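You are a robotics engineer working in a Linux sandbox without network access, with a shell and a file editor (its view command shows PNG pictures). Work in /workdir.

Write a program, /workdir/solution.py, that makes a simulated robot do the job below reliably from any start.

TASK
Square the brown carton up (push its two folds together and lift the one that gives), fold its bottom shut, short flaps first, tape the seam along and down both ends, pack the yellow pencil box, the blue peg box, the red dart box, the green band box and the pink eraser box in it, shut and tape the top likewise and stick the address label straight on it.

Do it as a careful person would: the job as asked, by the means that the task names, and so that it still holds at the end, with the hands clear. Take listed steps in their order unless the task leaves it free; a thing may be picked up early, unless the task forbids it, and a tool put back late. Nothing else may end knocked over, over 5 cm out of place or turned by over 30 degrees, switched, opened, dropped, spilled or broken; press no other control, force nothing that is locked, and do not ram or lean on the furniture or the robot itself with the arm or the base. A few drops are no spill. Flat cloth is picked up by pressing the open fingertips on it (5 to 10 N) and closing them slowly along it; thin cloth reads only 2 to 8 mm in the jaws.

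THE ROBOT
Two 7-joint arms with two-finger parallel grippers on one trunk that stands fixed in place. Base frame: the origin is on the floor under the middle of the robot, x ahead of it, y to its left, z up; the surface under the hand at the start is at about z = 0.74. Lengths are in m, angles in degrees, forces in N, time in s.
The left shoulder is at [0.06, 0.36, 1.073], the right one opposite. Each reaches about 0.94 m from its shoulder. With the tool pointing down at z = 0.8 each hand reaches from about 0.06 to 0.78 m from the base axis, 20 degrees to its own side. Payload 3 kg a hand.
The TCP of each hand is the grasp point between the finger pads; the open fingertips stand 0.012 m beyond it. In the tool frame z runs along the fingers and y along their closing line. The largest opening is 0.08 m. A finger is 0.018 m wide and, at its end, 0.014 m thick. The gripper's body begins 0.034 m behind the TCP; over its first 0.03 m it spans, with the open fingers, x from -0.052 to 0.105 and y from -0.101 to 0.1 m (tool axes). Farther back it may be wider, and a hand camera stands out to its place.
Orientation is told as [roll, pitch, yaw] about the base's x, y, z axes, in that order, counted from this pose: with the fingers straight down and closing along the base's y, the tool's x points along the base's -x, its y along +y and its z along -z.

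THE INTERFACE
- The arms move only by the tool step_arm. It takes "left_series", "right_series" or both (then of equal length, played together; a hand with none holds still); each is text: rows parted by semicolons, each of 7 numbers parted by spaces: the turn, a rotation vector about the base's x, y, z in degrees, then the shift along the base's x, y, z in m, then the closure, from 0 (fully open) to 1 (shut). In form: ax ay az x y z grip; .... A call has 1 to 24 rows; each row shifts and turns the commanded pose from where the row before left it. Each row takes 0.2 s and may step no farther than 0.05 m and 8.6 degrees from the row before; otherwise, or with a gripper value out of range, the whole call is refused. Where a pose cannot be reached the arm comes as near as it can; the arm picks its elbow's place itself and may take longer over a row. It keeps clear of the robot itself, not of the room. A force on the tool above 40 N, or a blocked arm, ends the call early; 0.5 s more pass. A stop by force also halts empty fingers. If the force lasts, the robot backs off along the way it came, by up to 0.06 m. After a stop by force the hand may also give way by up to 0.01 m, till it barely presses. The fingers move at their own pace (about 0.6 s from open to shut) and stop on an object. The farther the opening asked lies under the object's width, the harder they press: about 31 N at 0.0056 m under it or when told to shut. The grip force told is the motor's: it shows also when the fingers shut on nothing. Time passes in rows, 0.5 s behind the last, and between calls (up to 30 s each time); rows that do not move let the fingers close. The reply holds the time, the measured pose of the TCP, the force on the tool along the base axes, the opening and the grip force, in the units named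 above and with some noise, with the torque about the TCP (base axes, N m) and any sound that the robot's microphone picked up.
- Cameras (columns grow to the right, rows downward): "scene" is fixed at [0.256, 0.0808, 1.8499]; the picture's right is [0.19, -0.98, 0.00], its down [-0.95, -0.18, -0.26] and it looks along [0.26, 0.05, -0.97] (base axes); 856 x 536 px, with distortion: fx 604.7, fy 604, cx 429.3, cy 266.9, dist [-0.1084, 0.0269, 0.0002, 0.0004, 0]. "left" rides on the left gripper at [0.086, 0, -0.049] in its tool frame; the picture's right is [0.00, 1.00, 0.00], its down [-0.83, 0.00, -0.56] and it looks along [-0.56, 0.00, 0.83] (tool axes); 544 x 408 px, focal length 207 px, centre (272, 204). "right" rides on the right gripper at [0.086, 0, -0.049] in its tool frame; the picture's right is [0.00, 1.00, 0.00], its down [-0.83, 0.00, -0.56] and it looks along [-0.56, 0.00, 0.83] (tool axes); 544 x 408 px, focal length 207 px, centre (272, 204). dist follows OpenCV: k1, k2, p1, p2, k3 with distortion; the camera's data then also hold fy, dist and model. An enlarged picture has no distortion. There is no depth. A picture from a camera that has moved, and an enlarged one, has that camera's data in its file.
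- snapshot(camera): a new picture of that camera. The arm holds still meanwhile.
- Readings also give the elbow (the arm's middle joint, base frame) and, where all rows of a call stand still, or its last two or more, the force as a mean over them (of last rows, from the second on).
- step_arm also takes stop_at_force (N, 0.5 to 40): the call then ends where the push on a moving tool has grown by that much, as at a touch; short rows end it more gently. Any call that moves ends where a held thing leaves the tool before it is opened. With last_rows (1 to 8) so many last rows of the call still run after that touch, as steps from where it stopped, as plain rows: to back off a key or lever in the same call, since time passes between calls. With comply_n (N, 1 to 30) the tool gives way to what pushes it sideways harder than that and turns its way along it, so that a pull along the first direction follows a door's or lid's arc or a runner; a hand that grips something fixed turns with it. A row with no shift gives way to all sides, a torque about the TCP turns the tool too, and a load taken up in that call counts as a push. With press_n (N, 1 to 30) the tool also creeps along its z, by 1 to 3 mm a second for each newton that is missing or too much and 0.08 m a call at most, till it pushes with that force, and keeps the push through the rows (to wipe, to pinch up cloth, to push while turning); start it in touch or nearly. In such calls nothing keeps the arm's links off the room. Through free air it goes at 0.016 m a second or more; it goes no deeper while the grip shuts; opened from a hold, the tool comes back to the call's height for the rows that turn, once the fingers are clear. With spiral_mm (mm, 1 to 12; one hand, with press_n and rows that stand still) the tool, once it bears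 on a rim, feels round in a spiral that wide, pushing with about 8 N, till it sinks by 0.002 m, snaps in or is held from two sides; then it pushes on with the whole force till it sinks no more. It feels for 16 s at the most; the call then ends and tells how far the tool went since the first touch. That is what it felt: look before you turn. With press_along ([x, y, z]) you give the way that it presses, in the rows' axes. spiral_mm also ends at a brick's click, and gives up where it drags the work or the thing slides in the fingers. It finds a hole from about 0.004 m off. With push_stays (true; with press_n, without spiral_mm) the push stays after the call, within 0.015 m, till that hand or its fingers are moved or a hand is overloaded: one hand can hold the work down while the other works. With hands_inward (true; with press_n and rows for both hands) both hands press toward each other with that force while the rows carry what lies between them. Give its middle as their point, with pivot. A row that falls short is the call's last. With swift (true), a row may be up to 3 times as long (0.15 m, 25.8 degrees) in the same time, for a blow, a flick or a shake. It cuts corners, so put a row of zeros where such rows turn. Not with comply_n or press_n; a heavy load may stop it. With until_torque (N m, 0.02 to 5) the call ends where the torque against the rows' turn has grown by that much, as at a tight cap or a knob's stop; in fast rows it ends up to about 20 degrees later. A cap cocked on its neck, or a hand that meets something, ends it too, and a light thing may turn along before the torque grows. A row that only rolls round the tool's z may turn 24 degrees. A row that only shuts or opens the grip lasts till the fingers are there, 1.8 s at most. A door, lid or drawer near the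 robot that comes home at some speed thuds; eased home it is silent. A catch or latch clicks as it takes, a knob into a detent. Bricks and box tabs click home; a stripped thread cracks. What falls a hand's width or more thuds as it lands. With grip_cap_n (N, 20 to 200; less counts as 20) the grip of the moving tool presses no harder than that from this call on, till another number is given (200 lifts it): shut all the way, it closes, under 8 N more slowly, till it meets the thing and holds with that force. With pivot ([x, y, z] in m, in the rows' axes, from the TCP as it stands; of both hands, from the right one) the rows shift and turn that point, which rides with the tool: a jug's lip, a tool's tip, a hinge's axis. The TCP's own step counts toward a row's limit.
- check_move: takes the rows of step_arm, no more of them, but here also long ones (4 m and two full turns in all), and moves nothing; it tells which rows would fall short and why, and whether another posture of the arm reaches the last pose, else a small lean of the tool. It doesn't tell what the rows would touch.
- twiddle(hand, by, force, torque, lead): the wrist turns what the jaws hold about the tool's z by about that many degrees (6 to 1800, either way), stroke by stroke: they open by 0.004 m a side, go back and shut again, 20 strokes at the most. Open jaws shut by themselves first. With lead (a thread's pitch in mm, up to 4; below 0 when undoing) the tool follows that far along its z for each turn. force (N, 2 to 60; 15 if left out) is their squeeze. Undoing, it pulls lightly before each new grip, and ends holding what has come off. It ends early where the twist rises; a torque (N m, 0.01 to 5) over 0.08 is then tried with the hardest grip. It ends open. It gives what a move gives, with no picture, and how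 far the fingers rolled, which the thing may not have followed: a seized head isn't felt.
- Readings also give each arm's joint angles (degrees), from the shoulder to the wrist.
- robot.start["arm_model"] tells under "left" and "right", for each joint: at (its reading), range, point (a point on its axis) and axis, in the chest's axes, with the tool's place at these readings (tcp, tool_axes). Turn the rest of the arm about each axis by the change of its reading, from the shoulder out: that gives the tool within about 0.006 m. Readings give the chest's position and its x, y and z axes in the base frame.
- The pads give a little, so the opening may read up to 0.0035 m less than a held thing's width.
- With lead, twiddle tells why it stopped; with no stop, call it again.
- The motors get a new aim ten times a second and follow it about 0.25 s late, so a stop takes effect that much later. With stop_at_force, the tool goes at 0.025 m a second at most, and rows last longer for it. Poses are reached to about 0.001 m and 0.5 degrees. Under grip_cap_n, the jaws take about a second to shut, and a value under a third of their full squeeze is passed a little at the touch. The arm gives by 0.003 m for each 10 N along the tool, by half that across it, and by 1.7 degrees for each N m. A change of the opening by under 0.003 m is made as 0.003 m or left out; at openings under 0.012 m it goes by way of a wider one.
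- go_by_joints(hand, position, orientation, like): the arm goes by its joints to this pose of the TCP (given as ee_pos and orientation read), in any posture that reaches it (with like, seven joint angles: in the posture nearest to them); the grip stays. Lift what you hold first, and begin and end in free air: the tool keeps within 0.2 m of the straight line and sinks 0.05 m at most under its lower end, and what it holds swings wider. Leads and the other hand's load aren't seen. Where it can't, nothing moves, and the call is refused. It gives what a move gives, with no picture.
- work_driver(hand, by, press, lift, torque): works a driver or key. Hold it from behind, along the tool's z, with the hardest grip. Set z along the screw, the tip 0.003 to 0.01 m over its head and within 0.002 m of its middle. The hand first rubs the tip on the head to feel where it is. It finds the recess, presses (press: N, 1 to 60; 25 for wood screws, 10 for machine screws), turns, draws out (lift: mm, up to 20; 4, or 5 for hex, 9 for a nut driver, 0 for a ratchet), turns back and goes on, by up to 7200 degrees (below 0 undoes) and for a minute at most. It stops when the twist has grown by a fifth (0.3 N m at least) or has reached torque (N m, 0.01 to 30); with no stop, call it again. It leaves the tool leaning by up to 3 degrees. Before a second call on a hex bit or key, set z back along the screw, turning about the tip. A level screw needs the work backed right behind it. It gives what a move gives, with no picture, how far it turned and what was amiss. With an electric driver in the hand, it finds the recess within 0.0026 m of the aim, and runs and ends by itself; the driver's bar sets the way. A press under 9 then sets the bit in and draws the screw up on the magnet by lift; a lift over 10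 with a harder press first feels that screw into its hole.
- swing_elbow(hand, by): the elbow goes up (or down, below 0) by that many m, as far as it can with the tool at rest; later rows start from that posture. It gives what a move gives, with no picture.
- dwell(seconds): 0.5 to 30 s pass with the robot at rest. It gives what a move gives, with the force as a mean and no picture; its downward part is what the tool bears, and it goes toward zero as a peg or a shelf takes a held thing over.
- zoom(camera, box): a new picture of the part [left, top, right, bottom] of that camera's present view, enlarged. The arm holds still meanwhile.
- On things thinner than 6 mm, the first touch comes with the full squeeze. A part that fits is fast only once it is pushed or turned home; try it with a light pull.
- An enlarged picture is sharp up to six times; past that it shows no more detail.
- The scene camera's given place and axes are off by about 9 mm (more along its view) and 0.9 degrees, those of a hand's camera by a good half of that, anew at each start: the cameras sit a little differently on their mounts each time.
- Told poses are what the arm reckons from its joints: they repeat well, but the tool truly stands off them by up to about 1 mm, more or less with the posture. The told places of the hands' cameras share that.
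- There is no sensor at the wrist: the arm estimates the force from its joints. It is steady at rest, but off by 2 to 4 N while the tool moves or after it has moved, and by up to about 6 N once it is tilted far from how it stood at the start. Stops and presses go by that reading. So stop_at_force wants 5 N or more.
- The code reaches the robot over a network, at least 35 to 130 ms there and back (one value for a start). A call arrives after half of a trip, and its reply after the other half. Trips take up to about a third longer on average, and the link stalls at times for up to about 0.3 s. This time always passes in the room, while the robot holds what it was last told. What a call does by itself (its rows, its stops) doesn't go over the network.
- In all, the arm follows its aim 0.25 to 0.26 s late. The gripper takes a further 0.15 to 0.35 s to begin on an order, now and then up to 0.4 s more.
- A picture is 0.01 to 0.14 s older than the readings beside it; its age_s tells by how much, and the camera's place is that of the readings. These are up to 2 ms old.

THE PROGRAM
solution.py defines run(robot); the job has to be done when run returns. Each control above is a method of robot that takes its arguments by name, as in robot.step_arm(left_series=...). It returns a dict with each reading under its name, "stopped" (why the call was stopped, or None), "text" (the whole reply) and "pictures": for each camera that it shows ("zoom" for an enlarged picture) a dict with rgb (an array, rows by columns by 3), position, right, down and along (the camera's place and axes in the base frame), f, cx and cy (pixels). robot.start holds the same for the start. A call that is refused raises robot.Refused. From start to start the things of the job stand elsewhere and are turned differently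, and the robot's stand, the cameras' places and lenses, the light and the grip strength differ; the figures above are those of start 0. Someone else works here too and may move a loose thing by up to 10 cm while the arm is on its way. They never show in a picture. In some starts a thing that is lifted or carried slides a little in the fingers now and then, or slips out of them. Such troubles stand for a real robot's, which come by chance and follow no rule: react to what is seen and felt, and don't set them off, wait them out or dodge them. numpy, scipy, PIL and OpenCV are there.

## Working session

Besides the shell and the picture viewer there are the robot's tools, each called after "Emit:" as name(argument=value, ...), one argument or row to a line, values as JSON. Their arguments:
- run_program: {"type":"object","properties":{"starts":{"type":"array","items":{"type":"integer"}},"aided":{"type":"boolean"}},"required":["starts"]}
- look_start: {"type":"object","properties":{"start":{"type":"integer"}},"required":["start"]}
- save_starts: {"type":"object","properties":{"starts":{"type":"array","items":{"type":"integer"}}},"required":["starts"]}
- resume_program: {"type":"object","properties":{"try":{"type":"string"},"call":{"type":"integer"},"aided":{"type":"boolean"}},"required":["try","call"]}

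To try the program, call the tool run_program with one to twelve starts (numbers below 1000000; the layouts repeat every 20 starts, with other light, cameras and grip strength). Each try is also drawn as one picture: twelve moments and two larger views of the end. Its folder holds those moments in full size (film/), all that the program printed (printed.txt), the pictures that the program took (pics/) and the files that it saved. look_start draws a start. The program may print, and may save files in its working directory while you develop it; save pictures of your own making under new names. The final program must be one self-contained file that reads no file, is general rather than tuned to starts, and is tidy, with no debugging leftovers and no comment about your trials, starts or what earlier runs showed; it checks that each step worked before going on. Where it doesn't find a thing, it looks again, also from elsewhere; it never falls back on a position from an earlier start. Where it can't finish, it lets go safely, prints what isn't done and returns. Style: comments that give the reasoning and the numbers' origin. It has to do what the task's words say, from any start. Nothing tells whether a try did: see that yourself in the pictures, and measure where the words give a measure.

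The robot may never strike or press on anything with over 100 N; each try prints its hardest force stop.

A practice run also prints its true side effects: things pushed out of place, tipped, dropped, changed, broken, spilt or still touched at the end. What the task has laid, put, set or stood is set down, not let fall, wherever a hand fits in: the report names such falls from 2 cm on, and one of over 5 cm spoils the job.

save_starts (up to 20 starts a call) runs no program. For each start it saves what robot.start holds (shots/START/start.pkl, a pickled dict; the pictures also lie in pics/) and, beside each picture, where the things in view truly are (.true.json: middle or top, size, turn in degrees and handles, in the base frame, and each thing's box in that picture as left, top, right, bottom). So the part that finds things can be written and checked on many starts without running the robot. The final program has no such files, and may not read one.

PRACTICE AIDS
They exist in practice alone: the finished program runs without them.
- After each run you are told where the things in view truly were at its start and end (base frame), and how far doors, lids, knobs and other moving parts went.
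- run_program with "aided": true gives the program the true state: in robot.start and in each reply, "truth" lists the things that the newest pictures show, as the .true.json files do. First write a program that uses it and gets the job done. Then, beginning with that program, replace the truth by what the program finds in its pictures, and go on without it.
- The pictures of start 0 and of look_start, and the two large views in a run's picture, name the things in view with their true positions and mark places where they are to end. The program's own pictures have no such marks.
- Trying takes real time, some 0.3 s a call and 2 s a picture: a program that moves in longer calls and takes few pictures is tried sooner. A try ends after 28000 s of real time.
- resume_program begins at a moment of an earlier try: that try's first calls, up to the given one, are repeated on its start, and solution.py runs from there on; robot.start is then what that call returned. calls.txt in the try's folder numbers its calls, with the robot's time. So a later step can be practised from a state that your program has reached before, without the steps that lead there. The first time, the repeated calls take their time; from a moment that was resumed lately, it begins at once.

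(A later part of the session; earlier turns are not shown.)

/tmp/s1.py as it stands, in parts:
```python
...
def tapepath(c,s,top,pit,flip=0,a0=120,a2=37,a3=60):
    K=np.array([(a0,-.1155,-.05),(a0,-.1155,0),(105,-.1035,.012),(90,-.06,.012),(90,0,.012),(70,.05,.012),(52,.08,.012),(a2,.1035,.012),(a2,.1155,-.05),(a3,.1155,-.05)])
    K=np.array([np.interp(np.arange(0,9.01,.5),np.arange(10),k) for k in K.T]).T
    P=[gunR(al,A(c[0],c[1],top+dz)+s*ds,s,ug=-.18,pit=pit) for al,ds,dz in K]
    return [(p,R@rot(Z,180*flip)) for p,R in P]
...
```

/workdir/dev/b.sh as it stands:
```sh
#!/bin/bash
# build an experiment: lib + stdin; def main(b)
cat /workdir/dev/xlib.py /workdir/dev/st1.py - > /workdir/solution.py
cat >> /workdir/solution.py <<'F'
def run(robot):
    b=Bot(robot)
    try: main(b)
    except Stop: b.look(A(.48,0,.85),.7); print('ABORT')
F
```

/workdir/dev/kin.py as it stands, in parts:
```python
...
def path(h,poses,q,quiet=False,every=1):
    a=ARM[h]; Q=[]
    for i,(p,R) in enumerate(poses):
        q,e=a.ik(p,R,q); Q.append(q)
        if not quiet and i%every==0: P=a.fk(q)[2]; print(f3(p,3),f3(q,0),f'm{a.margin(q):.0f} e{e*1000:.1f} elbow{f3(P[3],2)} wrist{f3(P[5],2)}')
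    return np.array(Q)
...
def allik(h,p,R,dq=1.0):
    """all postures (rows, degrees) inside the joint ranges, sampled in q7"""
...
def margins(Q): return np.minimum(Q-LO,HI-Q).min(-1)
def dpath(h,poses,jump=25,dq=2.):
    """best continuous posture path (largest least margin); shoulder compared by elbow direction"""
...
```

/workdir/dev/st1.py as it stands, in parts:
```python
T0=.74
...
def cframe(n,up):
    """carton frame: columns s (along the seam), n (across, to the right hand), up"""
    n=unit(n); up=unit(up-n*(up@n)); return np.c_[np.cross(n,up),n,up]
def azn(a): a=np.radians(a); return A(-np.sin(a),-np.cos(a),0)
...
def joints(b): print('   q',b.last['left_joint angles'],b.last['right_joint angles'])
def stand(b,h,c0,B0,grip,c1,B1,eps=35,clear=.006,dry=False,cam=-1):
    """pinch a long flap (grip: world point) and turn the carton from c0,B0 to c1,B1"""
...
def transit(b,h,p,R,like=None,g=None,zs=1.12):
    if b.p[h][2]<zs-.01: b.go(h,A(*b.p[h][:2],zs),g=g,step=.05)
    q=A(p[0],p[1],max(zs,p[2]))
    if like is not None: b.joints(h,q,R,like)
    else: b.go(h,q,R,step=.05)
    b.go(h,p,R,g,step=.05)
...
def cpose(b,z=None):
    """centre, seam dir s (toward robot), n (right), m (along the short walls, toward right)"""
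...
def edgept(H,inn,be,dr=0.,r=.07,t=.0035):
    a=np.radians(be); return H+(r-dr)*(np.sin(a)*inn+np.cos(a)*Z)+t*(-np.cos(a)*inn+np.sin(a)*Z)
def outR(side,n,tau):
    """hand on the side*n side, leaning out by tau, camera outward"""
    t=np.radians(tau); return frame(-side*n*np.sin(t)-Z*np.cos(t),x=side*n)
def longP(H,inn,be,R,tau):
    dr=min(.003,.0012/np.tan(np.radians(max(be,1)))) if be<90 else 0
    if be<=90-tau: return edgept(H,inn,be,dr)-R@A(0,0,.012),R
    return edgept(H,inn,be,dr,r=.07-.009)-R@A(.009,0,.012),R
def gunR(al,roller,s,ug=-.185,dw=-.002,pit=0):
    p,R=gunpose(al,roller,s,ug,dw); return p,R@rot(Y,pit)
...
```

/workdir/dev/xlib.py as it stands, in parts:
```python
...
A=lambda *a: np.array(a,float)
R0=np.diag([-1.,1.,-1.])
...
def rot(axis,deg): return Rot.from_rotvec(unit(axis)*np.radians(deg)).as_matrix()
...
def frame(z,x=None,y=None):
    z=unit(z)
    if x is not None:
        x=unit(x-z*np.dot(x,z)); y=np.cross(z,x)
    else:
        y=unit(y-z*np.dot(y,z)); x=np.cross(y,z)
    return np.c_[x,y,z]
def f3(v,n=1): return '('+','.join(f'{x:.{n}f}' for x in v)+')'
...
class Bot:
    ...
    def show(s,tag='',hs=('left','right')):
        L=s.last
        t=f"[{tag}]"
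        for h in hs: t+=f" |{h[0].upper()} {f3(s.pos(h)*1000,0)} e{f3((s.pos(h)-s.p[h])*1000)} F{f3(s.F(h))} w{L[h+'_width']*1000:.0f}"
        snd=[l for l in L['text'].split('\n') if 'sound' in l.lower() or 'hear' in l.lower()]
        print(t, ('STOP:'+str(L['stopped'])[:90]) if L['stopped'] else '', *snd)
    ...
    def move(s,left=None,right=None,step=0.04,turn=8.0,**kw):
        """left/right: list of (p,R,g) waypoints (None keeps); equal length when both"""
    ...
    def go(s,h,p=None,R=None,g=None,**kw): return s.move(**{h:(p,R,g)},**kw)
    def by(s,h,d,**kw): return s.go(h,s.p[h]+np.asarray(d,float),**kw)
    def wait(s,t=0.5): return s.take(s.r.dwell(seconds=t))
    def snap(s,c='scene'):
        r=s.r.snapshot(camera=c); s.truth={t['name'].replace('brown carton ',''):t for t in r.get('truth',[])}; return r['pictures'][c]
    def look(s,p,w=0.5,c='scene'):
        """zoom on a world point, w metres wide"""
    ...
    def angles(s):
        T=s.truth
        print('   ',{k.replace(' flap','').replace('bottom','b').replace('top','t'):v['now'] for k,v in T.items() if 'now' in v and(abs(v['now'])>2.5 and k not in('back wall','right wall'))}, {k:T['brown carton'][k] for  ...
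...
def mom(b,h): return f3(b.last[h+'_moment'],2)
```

```bash
cd /workdir; cat > /tmp/s2.py <<'E'
import sys; sys.path.insert(0,'/tmp'); from s1 import *
for pit in(0,10):
  for az in(-20,-10,0,10):
    row=[]
    for cx in(.42,.46,.50,.54):
        row.append('|')
        for cy in(0,.03,.06,.09):
            n=azn(az); s=np.cross(n,Z); row.append('%3d'%min(dpath('right',tapepath(A(cx,cy),s,top,pit,0,a0=105),dq=3)[0] for top in(.9045,.838)))
    print(pit,'%3d'%az,' '.join(row),flush=True)
P=tapepath(A(.46,.06),-X,.9045,0,a0=105)
m,Q=dpath('right',P,dq=1)
for q in Q[::2]: print(f3(q,0),f3(ARM['right'].fk(q)[2][3],2))
print()
for q in allik('right',*P[16],dq=4): 
    if margins(q)>5: print(f3(q,0),int(margins(q)),f3(ARM['right'].fk(q)[2][3],2))
E
python3 /tmp/s2.py
```

```text
0 -20 |  -9  -9   2   7 |   1   3   7  10 |   8  10  12  16 |  15  16  19  -1
0 -10 |   1   8  13  17 |   2   8  15  19 |   5   9  16  18 |  10  14  18  23
0   0 |   7  10  12  14 |  12  15  17  19 |  16  18  22  24 |  18  22  25  29
0  10 |   2  -1  -1  -1 |   9   7   4   1 |  14  14  11   8 |  19  20  17  14
10 -20 |   1   3   6  10 |   8  10  12  15 |  15  16  18  20 |  22  22  21  -1
10 -10 |  -9   2   9  15 |   3   6  11  16 |   9  12  15  19 |  15  17  20  24
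10   0 |   8  12  16  20 |  10  14  19  22 |  12  17  21  25 |  14  19  24  28
10  10 |  11  13  14  12 |  15  18  19  18 |  18  21  25  24 |  21  25  28  31
(0,36,26,100,95,64,57) (0.31,-0.32,1.28)
(-21,42,55,101,81,49,62) (0.32,-0.39,1.27)
(-24,42,59,103,81,48,62) (0.31,-0.39,1.28)
(-42,46,82,120,82,34,40) (0.29,-0.46,1.28)
(-48,57,94,129,84,21,33) (0.30,-0.50,1.25)
(-53,61,103,141,111,15,-13) (0.28,-0.52,1.24)
(-52,66,103,148,138,15,-61) (0.30,-0.53,1.22)
(-51,62,101,156,146,25,-85) (0.29,-0.52,1.23)
(-46,73,86,156,143,26,-100) (0.33,-0.52,1.16)
(-48,80,91,147,146,12,-79) (0.33,-0.53,1.13)

(-47,93,78,152,159,16,-133) 5 (0.33,-0.54,1.04)
(-47,91,79,153,157,17,-129) 7 (0.34,-0.53,1.05)
(-47,89,80,153,155,18,-125) 9 (0.34,-0.53,1.06)
(-46,87,81,153,153,19,-121) 11 (0.34,-0.53,1.08)
(-46,84,82,154,151,20,-117) 13 (0.34,-0.53,1.09)
(-46,82,83,154,149,21,-113) 15 (0.34,-0.53,1.11)
(-46,79,84,155,147,22,-109) 17 (0.34,-0.53,1.12)
(-46,77,85,156,145,24,-105) 18 (0.33,-0.52,1.14)
(-46,74,85,156,144,26,-101) 17 (0.33,-0.52,1.16)
(-45,70,86,157,142,27,-97) 17 (0.33,-0.52,1.17)
(-45,67,87,157,141,30,-93) 16 (0.32,-0.51,1.19)
(-46,63,88,158,140,32,-89) 15 (0.32,-0.50,1.21)
(-46,59,89,159,139,34,-85) 15 (0.31,-0.50,1.23)
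(-46,55,91,159,138,37,-81) 14 (0.30,-0.49,1.25)
(-46,51,92,160,137,40,-77) 13 (0.29,-0.48,1.28)
(-47,46,94,161,137,43,-73) 13 (0.27,-0.47,1.30)
(-48,41,96,161,137,46,-69) 12 (0.26,-0.45,1.32)
(-49,36,98,162,137,50,-65) 11 (0.24,-0.44,1.34)
(-51,31,101,163,138,53,-61) 11 (0.22,-0.42,1.35)
(-54,26,105,163,139,57,-57) 10 (0.19,-0.41,1.37)
(-59,20,111,164,140,60,-53) 9 (0.17,-0.39,1.38)
(-68,15,121,165,141,64,-49) 9 (0.14,-0.37,1.39)
(-85,11,140,165,142,67,-45) 8 (0.11,-0.35,1.40)
(-148,10,-154,167,146,73,-37) 7 (0.06,-0.32,1.40)
(133,-93,-102,152,159,16,-133) 5 (0.33,-0.54,1.04)
(133,-91,-101,153,157,17,-129) 7 (0.34,-0.53,1.05)
(133,-89,-100,153,155,18,-125) 9 (0.34,-0.53,1.06)
(134,-87,-99,153,153,19,-121) 11 (0.34,-0.53,1.08)
(134,-84,-98,154,151,20,-117) 13 (0.34,-0.53,1.09)
(134,-82,-97,154,149,21,-113) 15 (0.34,-0.53,1.11)
(134,-79,-96,155,147,22,-109) 17 (0.34,-0.53,1.12)
(134,-77,-95,156,145,24,-105) 18 (0.33,-0.52,1.14)
(134,-74,-95,156,144,26,-101) 17 (0.33,-0.52,1.16)
(135,-70,-94,157,142,27,-97) 17 (0.33,-0.52,1.17)
(135,-67,-93,157,141,30,-93) 16 (0.32,-0.51,1.19)
(134,-63,-92,158,140,32,-89) 15 (0.32,-0.50,1.21)
(134,-59,-91,159,139,34,-85) 15 (0.31,-0.50,1.23)
(134,-55,-89,159,138,37,-81) 14 (0.30,-0.49,1.25)
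(134,-51,-88,160,137,40,-77) 13 (0.29,-0.48,1.28)
(133,-46,-86,161,137,43,-73) 13 (0.27,-0.47,1.30)
(132,-41,-84,161,137,46,-69) 12 (0.26,-0.45,1.32)
(131,-36,-82,162,137,50,-65) 11 (0.24,-0.44,1.34)
(129,-31,-79,163,138,53,-61) 11 (0.22,-0.42,1.35)
(126,-26,-75,163,139,57,-57) 10 (0.19,-0.41,1.37)
(121,-20,-69,164,140,60,-53) 9 (0.17,-0.39,1.38)
(112,-15,-59,165,141,64,-49) 9 (0.14,-0.37,1.39)
(95,-11,-40,165,142,67,-45) 8 (0.11,-0.35,1.40)
(65,-9,-9,166,144,70,-41) 8 (0.08,-0.34,1.40)
(32,-10,26,167,146,73,-37) 7 (0.06,-0.32,1.40)
(11,-13,48,167,148,76,-33) 6 (0.03,-0.30,1.39)
(0,-18,61,168,151,79,-29) 6 (0.00,-0.29,1.39)
(-6,-23,69,168,153,82,-25) 5 (-0.03,-0.27,1.38)
(-9,-28,74,169,156,84,-21) 5 (-0.05,-0.26,1.36)
(-11,-32,78,169,159,86,-17) 5 (-0.08,-0.25,1.35)
```

```bash
cd /workdir
sed -n '/^def main/,/^def run/p' runs/024*/solution.py; cat runs/024*/printed.txt | cut -c1-220; sed -n '/^def main/,/^def run/p' runs/018*/solution.py
```

```text
def main(b):
    C=A(.5,-.03,.86); n0=rot(X,-14)@-Y; B0=cframe(n0,-X); h='right'
    b.move(left=(A(.45,.25,1.0),rpy(0,0,90),0),right=(A(.47,-.25,.9),None,.55))
    grip=A(.371,-.0315,.840)-B0[:,0]*.045
    e=np.radians(35); s,n,up=B0.T; R=frame(-up*np.cos(e)+s*np.sin(e),x=-(s*np.cos(e)+up*np.sin(e)))
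    transit(b,h,grip-R[:,2]*.08,R,like=[44,5,17,147,-89,53,-52]); b.snap(h); b.angles()
    c0=A(.478,-.1035,.84); c1=A(.49,-.02,T0+.1155)
    P=stand(b,h,c0,B0,grip,c1,cframe(azn(30),Z),dry=True)
    b.go(h,grip,step=.015); b.snap(h); b.go(h,g=1); b.wait(); b.show("pinch",[h])
    b.move(**{h:P[1:8]},step=.03); b.look(c0,.6); b.angles(); b.move(**{h:P[8:]},step=.03); b.show('stood',[h]); b.look(c1,.6); b.angles(); b.go(h,g=.6); b.wait(); b.by(h,-b.R[h][:,2]*.08); joints(b)
    b.look(C,.6); b.angles(); walls(b)
def run(robot):
    {'left b': 0.0, 'front b': 0.1, 'left wall': 76.0, 'back b': 0.0, 'right b': -0.0, 'back wall': 104.0, 'left t': 0.0, 'front t': 0.1, 'right wall': 76.0} {'centre': [0.479, -0.032, 0.84], 'yaw': -90.0, 'tilt': 76}
[pinch] |R (371,-21,884) e(0.0,-0.5,0.3) F(-1.5,0.0,-0.3) w3 
    {'front b': 0.2, 'left b': 0.0, 'left wall': 76.3, 'back b': 0.0, 'right b': 0.0, 'back wall': 103.7, 'front t': 0.1, 'left t': 0.0, 'right wall': 76.3, 'back t': 0.0} {'centre': [0.509, 0.002, 0.912], 'yaw': 170.0, 
[stood] |R (579,9,965) e(0.4,-0.3,2.7) F(1.7,3.1,2.5) w3 
    {'front b': 0.0, 'left b': 0.0, 'left wall': 80.8, 'back b': 0.0, 'right b': 0.0, 'back wall': 99.2, 'front t': 0.3, 'right wall': 80.8, 'left t': 0.0, 'back t': 0.0} {'centre': [0.54, 0.031, 0.856], 'yaw': 150.0, 't
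   q [-18.8, -23.0, 34.8, 150.0, 17.2, 50.3, 92.6] [23.0, 35.4, 0.4, 74.3, 26.9, 92.6, -130.6]
    {'left b': 0.0, 'front b': -0.1, 'left wall': 80.8, 'back b': 0.0, 'right b': 0.0, 'back wall': 99.2, 'left t': 0.0, 'front t': 0.3, 'right wall': 80.8} {'centre': [0.54, 0.03, 0.856], 'yaw': 150.0, 'tilt': 90}
    {'brown carton': [0.54, 0.03, 0.856], 'left wall': [0.583, -0.077, 0.856], 'back wall': [0.45, -0.081, 0.856], 'right wall': [0.407, 0.026, 0.856]}
```

```bash
cd /workdir; cat > /tmp/s3.py <<'E'
import sys; sys.path.insert(0,'/workdir/dev')
from kin import *
exec(open('/workdir/dev/st1.py').read())
for dx,y0 in((0,-.1035),(-.05,-.05),(.08,-.1),(0,.05)):
  n0=rot(X,-14)@-Y; B0=cframe(n0,-X); c0=A(.478+dx,y0,.84); grip=c0+A(-.107,.072,0)-B0[:,0]*.045
  for h in('left','right'):
    for cam in(-1,1):
      for eps in(35,50):
        P=stand(None,h,c0,B0,grip,A(.48+dx,.06,T0+.1155),cframe(azn(3),Z),eps=eps,dry=True,cam=cam)
        m,Q=dpath(h,P,dq=2); print(dx,y0,h,cam,eps,int(m),*([f3(Q[i],0) for i in(0,7,-1)] if m>0 else []))
E
python3 /tmp/s3.py
```

```text
0 -0.1035 left -1 35 24 (-58,-20,116,144,-108,27,-5) (-59,54,106,139,-68,64,-93) (-35,62,79,96,-36,100,-129)
0 -0.1035 left -1 50 26 (-20,22,72,145,-111,41,-31) (-51,71,104,131,-63,81,-97) (-28,68,76,82,-29,114,-129)
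0 -0.1035 left 1 35 24 (-38,-67,118,137,120,-2,-9) (-36,-42,74,141,53,49,5) (-103,-62,100,93,53,114,-15)
0 -0.1035 left 1 50 26 (-38,-57,112,141,107,10,-7) (-47,-40,76,133,51,67,3) (-115,-65,107,78,51,130,-13)
0 -0.1035 right -1 35 26 (-50,-21,111,147,-81,34,-49) (-26,32,85,119,-51,67,-99) (22,56,31,54,1,98,-131)
0 -0.1035 right -1 50 -1
0 -0.1035 right 1 35 23 (-28,-75,113,150,58,14,33) (-49,-46,91,121,38,59,21) (-120,-62,131,50,59,113,29)
0 -0.1035 right 1 50 -1
-0.05 -0.05 left -1 35 13 (-24,-68,118,149,122,0,-183) (-18,-42,61,152,48,46,-171) (-11,22,37,110,1,85,-155)
-0.05 -0.05 left -1 50 14 (-53,8,105,157,-111,32,-21) (-65,58,110,143,-52,69,-101) (-34,61,75,96,-23,106,-129)
-0.05 -0.05 left 1 35 13 (-27,-64,117,146,134,-3,-19) (-18,-42,61,152,48,46,9) (-11,22,37,110,1,85,25)
-0.05 -0.05 left 1 50 14 (-25,-54,110,152,116,9,-11) (-39,-54,68,142,59,76,-3) (-103,-68,98,92,53,130,-19)
-0.05 -0.05 right -1 35 31 (-1,38,74,142,-98,88,-49) (-21,47,93,119,-63,80,-87) (0,66,70,73,-28,94,-113)
-0.05 -0.05 right -1 50 33 (2,22,66,140,-79,63,-59) (-19,39,85,113,-41,76,-99) (13,63,49,57,-3,104,-123)
-0.05 -0.05 right 1 35 26 (-22,-72,109,147,34,21,55) (-42,-43,90,122,34,59,29) (-104,-59,118,69,63,111,23)
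-0.05 -0.05 right 1 50 30 (-25,-67,105,144,46,32,39) (-53,-41,95,113,39,75,25) (-121,-62,134,53,65,123,31)
0.08 -0.1 left -1 35 34 (10,18,39,139,-121,46,-19) (-55,42,95,129,-59,55,-105) (-15,54,54,73,-23,103,-145)
0.08 -0.1 left -1 50 35 (-8,22,52,136,-113,32,-35) (-49,51,93,120,-49,68,-113) (2,63,36,46,-10,124,-151)
0.08 -0.1 left 1 35 28 (129,70,-65,128,134,3,-31) (123,39,-94,130,52,49,1) (55,57,-60,70,45,113,-5)
0.08 -0.1 left 1 50 35 (-55,-55,115,132,113,10,-23) (-38,9,71,124,-2,51,35) (7,60,24,46,-2,124,25)
0.08 -0.1 right -1 35 -1
0.08 -0.1 right -1 50 -1
0.08 -0.1 right 1 35 -1
0.08 -0.1 right 1 50 -1
0 0.05 left -1 35 9 (-20,-85,118,161,142,22,-195) (-40,-56,68,148,64,60,-191) (-103,-62,100,93,53,114,-195)
0 0.05 left -1 50 10 (-79,20,108,163,-130,31,-27) (-71,61,108,140,-54,73,-109) (-25,60,67,82,-21,111,-135)
0 0.05 left 1 35 10 (-25,-77,115,158,148,17,-29) (-40,-56,68,148,64,60,-11) (-103,-62,100,93,53,114,-15)
0 0.05 left 1 50 10 (-31,-56,103,160,136,21,-41) (-55,-61,71,139,63,84,-15) (-116,-61,111,79,48,127,-11)
0 0.05 right -1 35 46 (17,42,59,121,-99,85,-57) (23,19,37,106,-30,60,-109) (36,53,4,54,20,100,-139)
0 0.05 right -1 50 -1
0 0.05 right 1 35 33 (-43,-61,111,128,-3,23,79) (-67,-31,115,107,17,56,41) (-120,-62,131,50,59,113,29)
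0 0.05 right 1 50 -1
```

```bash
cd /workdir; cat > /tmp/s3.py <<'E'
import sys; sys.path.insert(0,'/workdir/dev')
from kin import *
exec(open('/workdir/dev/st1.py').read())
for mx,y0 in((.478,-.1035),(.425,-.12),(.425,.02),(.56,-.13),(.56,.07),(.47,.07)):
  n0=rot(X,-14)@-Y; B0=cframe(n0,-X); c0=A(mx,y0,.84)
  for h,sd in(('left',-1),('left',1),('right',1)):
    for cam,eps in((-1,25),(-1,35),(-1,45)):
        grip=c0+A(-.107,.072*sd,0)-B0[:,0]*.045
        P=stand(None,h,c0,B0,grip,A(max(mx,.445),.06,T0+.1155),cframe(azn(3),Z),eps=eps,dry=True,cam=cam)
        m,Q=dpath(h,P,dq=2); print(mx,y0,h,sd,eps,int(m),*([f3(Q[i],0) for i in(0,7,-1)] if m>0 and eps==35 else []),end=' | ')
    print()
E
python3 /tmp/s3.py
```

```text
0.478 -0.1035 left -1 25 44 | 0.478 -0.1035 left -1 35 45 (30,30,40,124,-105,60,-27) (-29,44,90,124,-63,60,-85) (-15,52,66,91,-21,91,-127) | 0.478 -0.1035 left -1 45 47 | 
0.478 -0.1035 left 1 25 23 | 0.478 -0.1035 left 1 35 24 (-58,-20,116,144,-108,27,-5) (-59,54,106,140,-68,64,-93) (-36,62,79,96,-35,100,-129) | 0.478 -0.1035 left 1 45 25 | 
0.478 -0.1035 right 1 25 25 | 0.478 -0.1035 right 1 35 26 (-50,-21,111,147,-81,34,-49) (-26,31,85,119,-51,67,-99) (22,56,31,55,1,98,-131) | 0.478 -0.1035 right 1 45 -1 | 
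0.425 -0.12 left -1 25 42 | 0.425 -0.12 left -1 35 44 (25,36,53,124,-105,71,-27) (-29,41,93,127,-61,58,-81) (-20,53,72,99,-23,88,-123) | 0.425 -0.12 left -1 45 45 | 
0.425 -0.12 left 1 25 20 | 0.425 -0.12 left 1 35 21 (-65,-11,133,147,-101,39,-11) (-55,65,109,143,-74,75,-85) (-41,74,90,103,-44,104,-119) | 0.425 -0.12 left 1 45 22 | 
0.425 -0.12 right 1 25 19 | 0.425 -0.12 right 1 35 20 (18,5,50,153,-88,58,-45) (21,-1,33,129,-18,51,-117) (17,50,36,69,0,91,-129) | 0.425 -0.12 right 1 45 21 | 
0.425 0.02 left -1 25 24 | 0.425 0.02 left -1 35 25 (-25,-70,117,146,82,2,-143) (-32,-58,78,138,64,60,-169) (-89,-57,103,95,58,111,-179) | 0.425 0.02 left -1 45 25 | 
0.425 0.02 left 1 25 6 | 0.425 0.02 left 1 35 5 (7,-12,51,167,-120,36,1) (90,-42,-55,154,-51,49,-105) (140,-57,-101,104,-31,95,-129) | 0.425 0.02 left 1 45 5 | 
0.425 0.02 right 1 25 42 | 0.425 0.02 right 1 35 44 (9,50,72,130,-102,98,-53) (-10,33,79,113,-51,71,-93) (12,53,46,69,-7,92,-125) | 0.425 0.02 right 1 45 45 | 
0.56 -0.13 left -1 25 56 | 0.56 -0.13 left -1 35 53 (34,35,30,112,-106,53,-33) (-3,21,53,114,-33,44,-109) (31,45,-2,66,17,101,-155) | 0.56 -0.13 left -1 45 41 | 
0.56 -0.13 left 1 25 36 | 0.56 -0.13 left 1 35 37 (8,23,44,135,-119,50,-23) (-50,50,95,126,-65,61,-101) (-19,59,63,72,-30,105,-141) | 0.56 -0.13 left 1 45 38 | 
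0.56 -0.13 right 1 25 -1 | 0.56 -0.13 right 1 35 -1 | 0.56 -0.13 right 1 45 -1 | 
0.56 0.07 left -1 25 35 | 0.56 0.07 left -1 35 32 (17,14,30,141,-124,42,-15) (-45,42,91,126,-61,55,-99) (-3,60,59,65,-24,103,-133) | 0.56 0.07 left -1 45 34 | 
0.56 0.07 left 1 25 15 | 0.56 0.07 left 1 35 16 (-58,13,86,157,-146,41,-11) (-73,45,103,137,-59,54,-113) (-13,51,50,73,-20,102,-147) | 0.56 0.07 left 1 45 21 | 
0.56 0.07 right 1 25 -1 | 0.56 0.07 right 1 35 -1 | 0.56 0.07 right 1 45 -1 | 
0.47 0.07 left -1 25 23 | 0.47 0.07 left -1 35 23 (-30,-74,116,143,120,6,-183) (-37,-53,79,138,62,56,-173) (-96,-55,109,89,55,110,-177) | 0.47 0.07 left -1 45 23 | 
0.47 0.07 left 1 25 7 | 0.47 0.07 left 1 35 6 (-18,-83,119,164,145,23,-197) (-38,-55,66,151,62,59,-191) (-101,-61,100,96,52,113,-195) | 0.47 0.07 left 1 45 7 | 
0.47 0.07 right 1 25 53 | 0.47 0.07 right 1 35 48 (71,26,1,118,-75,58,-59) (37,17,23,106,-25,59,-111) (40,50,-2,58,24,99,-141) | 0.47 0.07 right 1 45 32 | 
```

```bash
cd /workdir; cat > dev/st2.py <<'E'
def shortflaps(b,c,zh,first=True):
    h='left'
    for i,k in enumerate((-1,1)):
        b.look(c,.4); c,s,n,m=cpose(b,zh); inn=np.cross(m,Z)*-k; H=c+k*s*.1-m*.015; R=frame(-Z,x=-n)
        def P(be):
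            dr=min(.002,.0012/np.tan(np.radians(max(be,1)))) if be<90 else 0
            if be<=90: return edgept(H,inn,be,dr)-inn*.004+Z*.012,R
            return edgept(H,inn,be,0,r=.07-.018)+inn*.014+Z*.012,R
        if i==0: transit(b,h,P(0)[0]+Z*.015,R,g=1,like=[40,10,0,120,0,60,-80])
        else: b.go(h,P(0)[0]+Z*.015,R)
        b.move(left=[P(a) for a in(0,8,16,28,40,52,65,78,90,100,108,115)],step=.012); b.show('short',[h])
        b.move(left=[P(a) for a in(100,90,75,60,45)]+[(P(45)[0]+Z*.045,)],step=.02)
    b.look(c,.4); b.angles()
def longflaps(b,c,zh):
    c,s,n,m=cpose(b,zh); R=outR(-1,n,5); p=c-n*.033+Z*(.0035+.012)
    b.go('left',p+Z*.06,R,g=.12); b.go('left',p-Z*.002,step=.01); b.show('held',['left'])
    tau=30; R=outR(1,n,tau); H=c+m*.07+Z*.0035; h='right'; P=lambda a:longP(H,-n,a,R,tau)
    transit(b,h,P(0)[0]+Z*.015,R,g=1,like=[16,-1,11,139,48,37,-101])
    b.move(right=[P(a) for a in(0,8,16,26,36)],step=.01); b.show(36); b.by('left',Z*.1); b.by('left',-n*.12+Z*.05)
    b.move(right=[P(a) for a in(48,60,75,90)],step=.012); b.show(90,[h]); b.wait(2)
    b.move(right=[P(a) for a in(75,60,48,38)]+[(P(38)[0]+Z*.04+n*.02,)],step=.02); b.by(h,n*.15+Z*.08)
    b.look(c,.4); b.angles(); c,s,n,m=cpose(b,zh); h='left'
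    t=np.radians(12); R=frame(-s*np.sin(t)-Z*np.cos(t),x=s); H=c-m*.07+Z*.0035+s*.08; tip=R@A(.009,0,.012)
    P=lambda a:(edgept(H,n,a,min(.002,.0012/np.tan(np.radians(max(a,1)))))-n*.004-tip,R)
    b.go(h,P(0)[0]+Z*.03,R,g=1); b.go(h,P(0)[0]+Z*.01); b.move(left=[P(a) for a in(0,8,16,28,40,52,65,78,90)],step=.012); b.show(90,[h]); b.wait(2)
    b.move(left=[P(a) for a in(75,60,48,38)]+[(P(38)[0]+Z*.02,)],step=.02); b.look(c,.4); b.angles(); c,s,n,m=cpose(b,zh+.007)
    p=c+s*.08-tip; b.go(h,p+Z*.07,g=.58); b.go(h,p+Z*.045,step=.008)
    b.move(left=[(p+Z*z,R,g) for z,g in((.04,.7),(.035,.8),(.028,.9),(.02,1),(.01,1),(0,1),(-.005,1))],step=.004); b.show('shut',[h]); b.look(c,.4); b.angles()
PIT=8; UG=-.18; GQ=[0,36,26,100,95,64,57]
def takegun(b,G=A(.462,-.342,.768)):
    h='right'; R=R0@rot(Y,PIT)
    transit(b,h,G+Z*.08,R,g=.3,like=[10,0,0,140,0,45,10]); b.go(h,G,step=.02); b.go(h,g=1); b.wait(); b.show('grip',[h]); b.by(h,Z*.25)
def tape1(b,c,s,pw=.007):
    h='right'; n=np.cross(Z,s); G=lambda al,ds,dz:gunR(al,c+s*ds+Z*dz,s,UG-.003,-.001,PIT)
    b.joints(h,*G(105,-.135,.05),like=[-21,42,55,101,81,49,62]); joints(b)
    b.move(right=[G(105,-.135,-.05)]); b.move(right=[G(105,-.1155+pw,-.05)],step=.006); b.show('wall',[h]); print('    M',mom(b,h))
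    b.move(right=[G(105,-.1155+pw,0),G(103,-.112+pw*.7,.007),G(100,-.1035,.009),G(92,-.07,.009),G(95,0,.009)],step=.01,turn=5); b.show('mid'); joints(b)
def tape2(b,c,s,pw=.007):
    h='right'; n=np.cross(Z,s); G=lambda al,ds,dz:gunR(al,c+s*ds+Z*dz,s,UG-.003,-.001,PIT)
    b.by('left',Z*.03+s*.02); b.by('left',-n*.17+Z*.03); R=outR(-1,n,45); p=c-n*.06-R@A(.009,0,.012)
    b.go('left',p+Z*.05-n*.08,R,g=0); b.go('left',p+Z*.015); b.go('left',p-Z*.006,step=.007); b.show('hold'); joints(b)
    b.move(right=[G(72,.05,.008),G(54,.08,.007),G(38,.1035,.006)],step=.01,turn=4); b.show('edge'); joints(b)
    b.move(right=[G(37,.112-pw*.7,.004),G(37,.1155-pw,-.003),G(37,.1155-pw,-.05)],step=.008); b.show('leg'); print('    M',mom(b,h)); joints(b)
E
sed -i 's#/workdir/dev/st1.py -#/workdir/dev/st1.py /workdir/dev/st2.py -#' dev/b.sh
dev/b.sh <<'E'
def main(b):
    n0=rot(X,-14)@-Y; B0=cframe(n0,-X); h='left'; c0=A(.478,-.1035,.84)
    b.move(left=(A(.45,.15,1.1),None,.55),right=(A(.45,-.3,1.1),None,.55)); b.go('right',A(.4,-.42,1.1))
    grip=c0+A(-.107,-.072,0)-B0[:,0]*.045; c=A(.48,.06,T0+.1155)
    P=stand(b,h,c0,B0,grip,c,cframe(azn(3),Z),dry=True); R=P[0][1]
    transit(b,h,grip-R[:,2]*.06,R,like=[30,30,40,124,-105,60,-27]); b.look(c0,.5); b.angles()
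    b.go(h,grip,step=.015); b.go(h,g=1); b.wait(); b.show("pinch",[h])
    b.move(**{h:P[1:]},step=.03); b.show('stood',[h]); b.go(h,g=.6); b.wait(); b.by(h,-b.R[h][:,2]*.06); joints(b)
    b.look(c,.5); b.angles()
    shortflaps(b,c,.8975); longflaps(b,c,.8975); c,s,n,m=cpose(b,.9045); print(c,s)
    takegun(b); tape1(b,c,s); tape2(b,c,s); b.snap()
E
```

```text
(no output)
```

Emit:
resume_program(
  try="018_start8",
  call=19,
  aided=true,
)

```text
start 8: the program ran to its end; ended at 81 s after 35 calls; force stops 0; side effects: kit carton back bottom is still touched; picture: runs/035_start8/film.png
truly, at the start (base frame, m): brown carton middle [0.478, 0.02, 0.742], turned -90.0 degrees; yellow pencil box middle [0.41, 0.441, 0.754], turned 4.0 degrees; brown carton inside top [0.438, 0.02, 0.813], turned -90.0 degrees; blue peg box middle [0.413, 0.356, 0.76], turned 4.0 degrees; red dart box middle [0.422, 0.272, 0.755], turned 4.0 degrees; green band box middle [0.521, 0.415, 0.761], turned 4.0 degrees; pink eraser box middle [0.528, 0.315, 0.757], turned 4.0 degrees; address label middle [0.522, -0.485, 0.815], turned -90.0 degrees; brown carton back top flap middle [0.559, -0.12, 0.751], turned to 0.0 degrees (shut 90.0, open 0.0); brown carton front top flap middle [0.559, 0.02, 0.742], turned to 0.0 degrees (shut 90.0, open 0.0); brown carton left top flap middle [0.555, 0.05, 0.748], turned to 0.0 degrees (shut 90.0, open 0.0); brown carton back wall middle [0.478, -0.12, 0.751], turned to 178.0 degrees (shut 90.0, open 0.0); brown carton left wall middle [0.478, 0.05, 0.748], turned to 2.0 degrees (shut 90.0, open 0.0); carton leaflet middle [0.788, -0.055, 0.873], turned -90.0 degrees; brown carton back bottom flap middle [0.397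, -0.12, 0.751], turned to 0.0 degrees (shut 90.0, open 0.0); brown carton front bottom flap middle [0.397, 0.02, 0.742], turned to 0.0 degrees (shut 90.0, open 0.0)
truly, at the end (base frame, m): brown carton middle [0.489, 0.143, 0.856], turned 176.0 degrees; yellow pencil box middle [0.41, 0.441, 0.754], turned 4.0 degrees; brown carton inside top [0.483, 0.072, 0.896], turned 176.0 degrees; blue peg box middle [0.413, 0.356, 0.76], turned 4.0 degrees; red dart box middle [0.422, 0.272, 0.755], turned 4.0 degrees; green band box middle [0.521, 0.415, 0.761], turned 4.0 degrees; pink eraser box middle [0.528, 0.315, 0.757], turned 4.0 degrees; address label middle [0.522, -0.485, 0.815], turned -90.0 degrees; brown carton back bottom flap middle [0.473, 0.02, 0.932], turned to 31.9 degrees (shut 90.0, open 0.0); brown carton front bottom flap middle [0.489, 0.144, 0.938], turned to -0.8 degrees (shut 90.0, open 0.0); brown carton right bottom flap middle [0.414, 0.076, 0.899], turned to 88.2 degrees (shut 90.0, open 0.0); brown carton left bottom flap middle [0.547, 0.068, 0.904], turned to 80.2 degrees (shut 90.0, open 0.0); brown carton back wall middle [0.471, 0.001, 0.856], turned to 92.8 degrees (shut 90.0, open 0.0); brown carton right wall middle [0.379, 0.08, 0.856], turned to 87.2 degrees (shut 90.0, open 0.0); brown carton left wall middle [0.582, 0.064, 0.856], turned to 87.2 degrees (shut 90.0, open 0.0); brown carton back top flap middle [0.471, 0.001, 0.775], turned to -0.4 degrees (shut 90.0, open 0.0)
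truly, parts that move: brown carton back top flap turns from 90 (shut) to 0 (open) degrees: 0 at the start, -0.4 to 0.8 on the way, -0.4 at the end; brown carton front top flap turns from 90 (shut) to 0 (open) degrees: 0 at the start, 0 to 2.2 on the way, 0.5 at the end; brown carton left top flap turns from 90 (shut) to 0 (open) degrees: 0 at the start, 0 to 0 on the way, 0 at the end; brown carton back wall turns from 90 (shut) to 0 (open) degrees: 178 at the start, 45 to 178 on the way, 92.8 at the end; brown carton left wall turns from 90 (shut) to 0 (open) degrees: 2 at the start, 2 to 135 on the way, 87.2 at the end; brown carton back bottom flap turns from 90 (shut) to 0 (open) degrees: 0 at the start, -0.8 to 35.3 on the way, 31.9 at the end; brown carton front bottom flap turns from 90 (shut) to 0 (open) degrees: 0 at the start, -1.1 to 0.1 on the way, -0.8 at the end; brown carton left bottom flap turns from 90 (shut) to 0 (open) degrees: 0 at the start, 0 to 109.7 on the way, 80.2 at the end
    {'left wall': 76.0} {'centre': [0.479, -0.032, 0.84], 'yaw': -90.0, 'tilt': 76}
[pinch] |L (372,-164,884) e(0.9,0.1,0.0) F(2.9,-0.4,1.3) w3 
[stood] |L (504,-11,963) e(0.5,0.5,0.7) F(1.6,-0.2,2.0) w3 
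   q [29.0, 33.9, 4.1, 77.6, 14.7, 99.5, -151.1] [-34.7, -19.6, -0.4, 141.3, 43.1, 96.7, 44.7]
    {'left wall': 82.3} {'centre': [0.485, 0.133, 0.856], 'yaw': 177.0, 'tilt': 90}
[short] |L (513,83,894) e(-0.0,-0.3,3.2) F(-3.5,0.3,11.1) w0 
[short] |L (442,81,896) e(2.1,-0.8,4.9) F(2.6,-0.1,13.3) w0 
    {'right b': 54.2, 'left b': 55.1, 'left wall': 86.9} {'centre': [0.483, 0.139, 0.856], 'yaw': 176.0, 'tilt': 90}
[held] |L (477,100,911) e(0.4,-0.8,-0.1) F(2.0,0.2,3.8) w70 
[36] |L (477,100,911) e(0.5,-1.0,0.2) F(1.1,-1.2,4.0) w70 |R (469,30,972) e(0.8,0.2,3.7) F(2.5,1.4,10.3) w0 
[stop] |L (477,126,1021) e(0.0,0.0,0.0) F(1.5,-0.7,-0.9) w70 |R (468,30,973) e(0.0,0.0,0.0) F(-0.6,0.9,8.5) w0 STOP:stopped in row 3 (left hand): the arm was blocked (forearm on something outside); the comm
ABORT
```

```bash
cd /workdir; grep -i "stop" runs/035*/printed.txt; python3 dev/mont.py last 2 800 -2:; ls runs/035*/film; cat runs/035*/calls.txt | tail -36 | tr '\n' ';'
```

```text
[stop] |L (477,126,1021) e(0.0,0.0,0.0) F(1.5,-0.7,-0.9) w70 |R (468,30,973) e(0.0,0.0,0.0) F(-0.6,0.9,8.5) w0 STOP:stopped in row 3 (left hand): the arm was blocked (forearm on something outside); the comm
/workdir/runs/035_start8 2 (1600, 501)
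00_0s.png
01_5s.png
02_21s.png
03_27s.png
04_33s.png
05_33s.png
06_48s.png
07_53s.png
08_61s.png
09_67s.png
10_79s.png
11_81s.png
19 22.4 s zoom;20 24.4 s step_arm;21 26.5 s step_arm;22 27.3 s step_arm;23 31.3 s go_by_joints;24 32.8 s step_arm;25 32.9 s snapshot;26 33.0 s zoom;27 34.3 s step_arm;28 35.5 s step_arm;29 36.5 s dwell;30 40.5 s step_arm;31 41.6 s step_arm;32 42.6 s dwell;33 43.6 s step_arm;34 43.6 s zoom;35 43.7 s zoom;36 44.9 s step_arm;37 47.6 s go_by_joints;38 48.7 s step_arm;39 53.0 s step_arm;40 55.2 s step_arm;41 55.2 s zoom;42 56.8 s step_arm;43 61.2 s step_arm;44 63.3 s step_arm;45 63.4 s zoom;46 64.8 s step_arm;47 66.8 s step_arm;48 68.8 s step_arm;49 72.4 s go_by_joints;50 73.6 s step_arm;51 75.7 s step_arm;52 78.7 s step_arm;53 80.5 s step_arm;54 80.5 s zoom;
```

View /workdir/runs/035_start8/film.png

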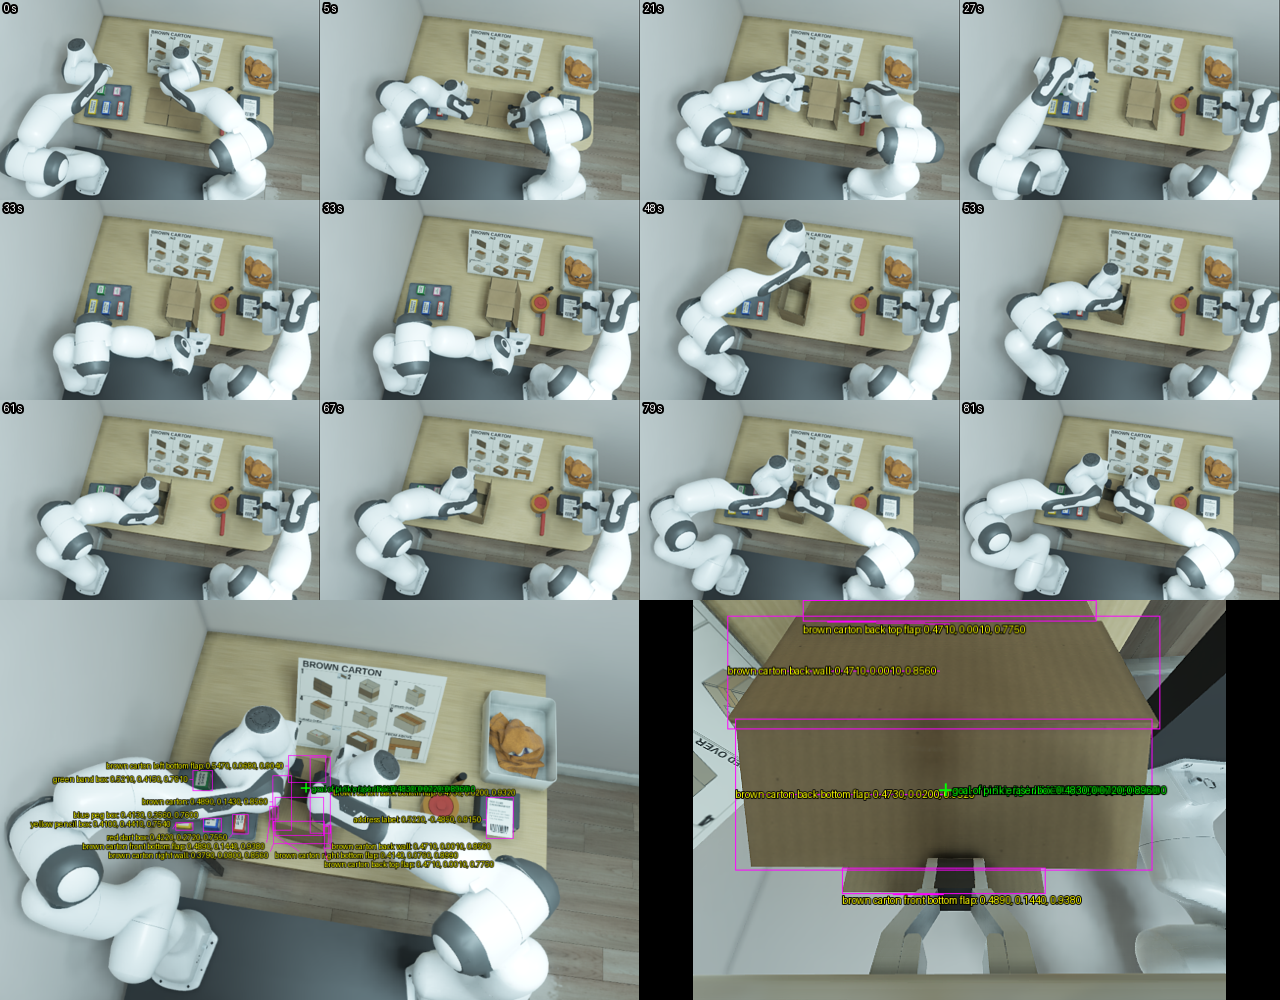

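```bash
cd /workdir; dev/b.sh <<'E'
def main(b):
    def jj(t): print(t,b.last['time'],b.last['left_joint angles'],b.last['left_elbow'],b.last['right_joint angles'],b.last['right_elbow'])
    jj('0'); print(b.last['text'])
    for i in range(5):
        b.by('left',Z*.02); jj(i); b.show(i,['left'])
    print(b.last['text'])
E
```

```text
(no output)
```

Emit:
resume_program(
  try="035_start8",
  call=51,
)

```text
start 8: the program ran to its end; ended at 82 s after 5 calls; force stops 0; side effects: kit carton back bottom is still touched; picture: runs/036_start8/film.png
truly, at the start (base frame, m): brown carton middle [0.478, 0.02, 0.742], turned -90.0 degrees; yellow pencil box middle [0.41, 0.441, 0.754], turned 4.0 degrees; brown carton inside top [0.438, 0.02, 0.813], turned -90.0 degrees; blue peg box middle [0.413, 0.356, 0.76], turned 4.0 degrees; red dart box middle [0.422, 0.272, 0.755], turned 4.0 degrees; green band box middle [0.521, 0.415, 0.761], turned 4.0 degrees; pink eraser box middle [0.528, 0.315, 0.757], turned 4.0 degrees; address label middle [0.522, -0.485, 0.815], turned -90.0 degrees; brown carton back top flap middle [0.559, -0.12, 0.751], turned to 0.0 degrees (shut 90.0, open 0.0); brown carton front top flap middle [0.559, 0.02, 0.742], turned to 0.0 degrees (shut 90.0, open 0.0); brown carton left top flap middle [0.555, 0.05, 0.748], turned to 0.0 degrees (shut 90.0, open 0.0); brown carton back wall middle [0.478, -0.12, 0.751], turned to 178.0 degrees (shut 90.0, open 0.0); brown carton left wall middle [0.478, 0.05, 0.748], turned to 2.0 degrees (shut 90.0, open 0.0); carton leaflet middle [0.788, -0.055, 0.873], turned -90.0 degrees; brown carton back bottom flap middle [0.397, -0.12, 0.751], turned to 0.0 degrees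 (shut 90.0, open 0.0); brown carton front bottom flap middle [0.397, 0.02, 0.742], turned to 0.0 degrees (shut 90.0, open 0.0)
truly, at the end (base frame, m): brown carton middle [0.489, 0.139, 0.856], turned 175.0 degrees; yellow pencil box middle [0.41, 0.441, 0.754], turned 4.0 degrees; brown carton inside top [0.483, 0.067, 0.896], turned 175.0 degrees; blue peg box middle [0.413, 0.356, 0.76], turned 4.0 degrees; red dart box middle [0.422, 0.272, 0.755], turned 4.0 degrees; green band box middle [0.521, 0.415, 0.761], turned 4.0 degrees; pink eraser box middle [0.528, 0.315, 0.757], turned 4.0 degrees; address label middle [0.522, -0.485, 0.815], turned -90.0 degrees; brown carton back bottom flap middle [0.473, 0.017, 0.931], turned to 35.4 degrees (shut 90.0, open 0.0); brown carton front bottom flap middle [0.489, 0.139, 0.938], turned to -0.8 degrees (shut 90.0, open 0.0); brown carton right bottom flap middle [0.414, 0.071, 0.899], turned to 88.3 degrees (shut 90.0, open 0.0); brown carton left bottom flap middle [0.546, 0.063, 0.904], turned to 81.3 degrees (shut 90.0, open 0.0); brown carton back wall middle [0.471, -0.004, 0.856], turned to 92.8 degrees (shut 90.0, open 0.0); brown carton right wall middle [0.378, 0.075, 0.856], turned to 87.2 degrees (shut 90.0, open 0.0); brown carton left wall middle [0.581, 0.059, 0.856], turned to 87.2 degrees (shut 90.0, open 0.0); brown carton back top flap middle [0.471, -0.004, 0.775], turned to 0.8 degrees (shut 90.0, open 0.0)
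truly, parts that move: brown carton back top flap turns from 90 (shut) to 0 (open) degrees: 0 at the start, -0.2 to 1.1 on the way, 0.8 at the end; brown carton front top flap turns from 90 (shut) to 0 (open) degrees: 0 at the start, 0 to 2.2 on the way, 0.7 at the end; brown carton left top flap turns from 90 (shut) to 0 (open) degrees: 0 at the start, 0 to 0 on the way, 0 at the end; brown carton back wall turns from 90 (shut) to 0 (open) degrees: 178 at the start, 92.8 to 178 on the way, 92.8 at the end; brown carton left wall turns from 90 (shut) to 0 (open) degrees: 2 at the start, 2 to 87.2 on the way, 87.2 at the end; brown carton back bottom flap turns from 90 (shut) to 0 (open) degrees: 0 at the start, -0.8 to 35.4 on the way, 35.4 at the end; brown carton front bottom flap turns from 90 (shut) to 0 (open) degrees: 0 at the start, -1.1 to 0.1 on the way, -0.8 at the end; brown carton left bottom flap turns from 90 (shut) to 0 (open) degrees: 0 at the start, 0 to 109.7 on the way, 81.3 at the end
: [0.477, 0.1, 0.9111]
left_orientation: [-0.3, -5.2, -94.1]
left_ft_force: [1.1, -1.2, 4.0]
left_moment: [0.04, 0.04, 0.2]
left_width: 0.07
left_gripper_force: 0.1
left_joint angles: [29.3, 4.7, 1.9, 140.1, 8.4, 33.4, -69.8]
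left_elbow: [0.1531, 0.3049, 1.3811]
right_ee_pos: [0.4685, 0.0299, 0.9726]
right_orientation: [-0.4, -30.5, 86.2]
right_ft_force: [2.5, 1.4, 10.3]
right_moment: [0.15, 0.01, 0.19]
right_width: 0.0
right_gripper_force: 24.4
right_joint angles: [5.1, 5.7, 37.6, 134.6, 44.8, 24.5, -82.9]
right_elbow: [0.152, -0.301, 1.381]
right joints allow a turn about the tool's z of: [10.0, -50.0]
chest position: [-0.0001, 0.0, 1.0731]
chest axes: [[1.0, 0.0, 0.0002], [0.0, 1.0, 0.0], [-0.0002, 0.0, 1.0]]
0 77.7 [-22.8, 3.8, 53.6, 139.9, 2.7, 35.8, -65.6] [0.1499, 0.3259, 1.385] [5.1, 5.8, 37.6, 134.7, 44.9, 24.5, -83.0] [0.152, -0.301, 1.381]
[0] |L (476,100,929) e(-0.6,0.2,-2.2) F(2.1,-0.1,0.1) w70 
1 79.3 [-59.5, 14.6, 89.7, 138.8, -15.5, 40.1, -52.4] [0.1719, 0.3869, 1.3791] [5.1, 5.8, 37.6, 134.7, 44.9, 24.5, -82.9] [0.152, -0.301, 1.381]
[1] |L (477,101,949) e(0.3,0.7,-1.7) F(1.3,-0.5,-1.7) w70 
2 80.1 [-67.1, 15.8, 97.9, 138.0, -16.1, 43.3, -51.6] [0.165, 0.3973, 1.3801] [5.1, 5.8, 37.6, 134.7, 44.9, 24.5, -83.0] [0.152, -0.301, 1.381]
[2] |L (477,101,969) e(-0.1,0.7,-1.9) F(1.3,-0.7,-1.3) w70 
3 80.8 [-72.2, 18.3, 103.8, 136.8, -18.1, 46.9, -49.9] [0.1611, 0.412, 1.3788] [5.1, 5.8, 37.6, 134.7, 44.9, 24.5, -83.0] [0.152, -0.301, 1.381]
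[3] |L (476,100,990) e(-0.5,0.0,-0.8) F(1.4,-0.6,-1.0) w70 
4 81.6 [-75.1, 20.5, 107.7, 135.3, -19.5, 50.4, -48.5] [0.1581, 0.424, 1.378] [5.1, 5.8, 37.6, 134.7, 44.9, 24.5, -83.0] [0.152, -0.301, 1.381]
[4] |L (477,100,1010) e(0.3,-0.3,-1.1) F(0.6,-1.0,0.3) w70 
time: 81.6
left_ee_pos: [0.4773, 0.0997, 1.01]
left_orientation: [-0.2, -5.1, -94.2]
left_ft_force: [0.6, -1.0, 0.3]
left_moment: [0.03, 0.05, 0.21]
left_width: 0.0702
left_gripper_force: 0.1
left_joint angles: [-75.1, 20.5, 107.7, 135.3, -19.5, 50.4, -48.5]
left_elbow: [0.1581, 0.424, 1.378]
right_ee_pos: [0.4682, 0.0292, 0.9713]
right_orientation: [-0.3, -30.5, 86.2]
right_ft_force: [2.2, 1.4, 6.8]
right_moment: [-0.01, 0.04, 0.08]
right_width: 0.0
right_gripper_force: 24.6
right_joint angles: [5.1, 5.8, 37.6, 134.7, 44.9, 24.5, -83.0]
right_elbow: [0.152, -0.301, 1.381]
left joints allow a turn about the tool's z of: [190.0, -180.0]
chest position: [0.0, -0.0001, 1.0731]
chest axes: [[1.0, 0.0, 0.0001], [0.0, 1.0, 0.0001], [-0.0001, -0.0001, 1.0]]
```

```bash
cd /workdir; dev/b.sh <<'E'
def main(b):
    def jj(t): print(t,b.last['time'],f3(b.last['left_joint angles'],0),f3(b.last['left_elbow'],2),f3(b.last['right_joint angles'],0))
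    jj('0'); p=b.p['left'].copy()
    for i in range(3):
        b.by('left',Z*.04); jj(i)
    for d in(Y*.06,Y*.06,Y*.06,Z*.08,-X*.1,Y*.06,-Y*.24,X*.1,-Z*.08): b.by('left',d); jj(d)
E
```

```text
(no output)
```

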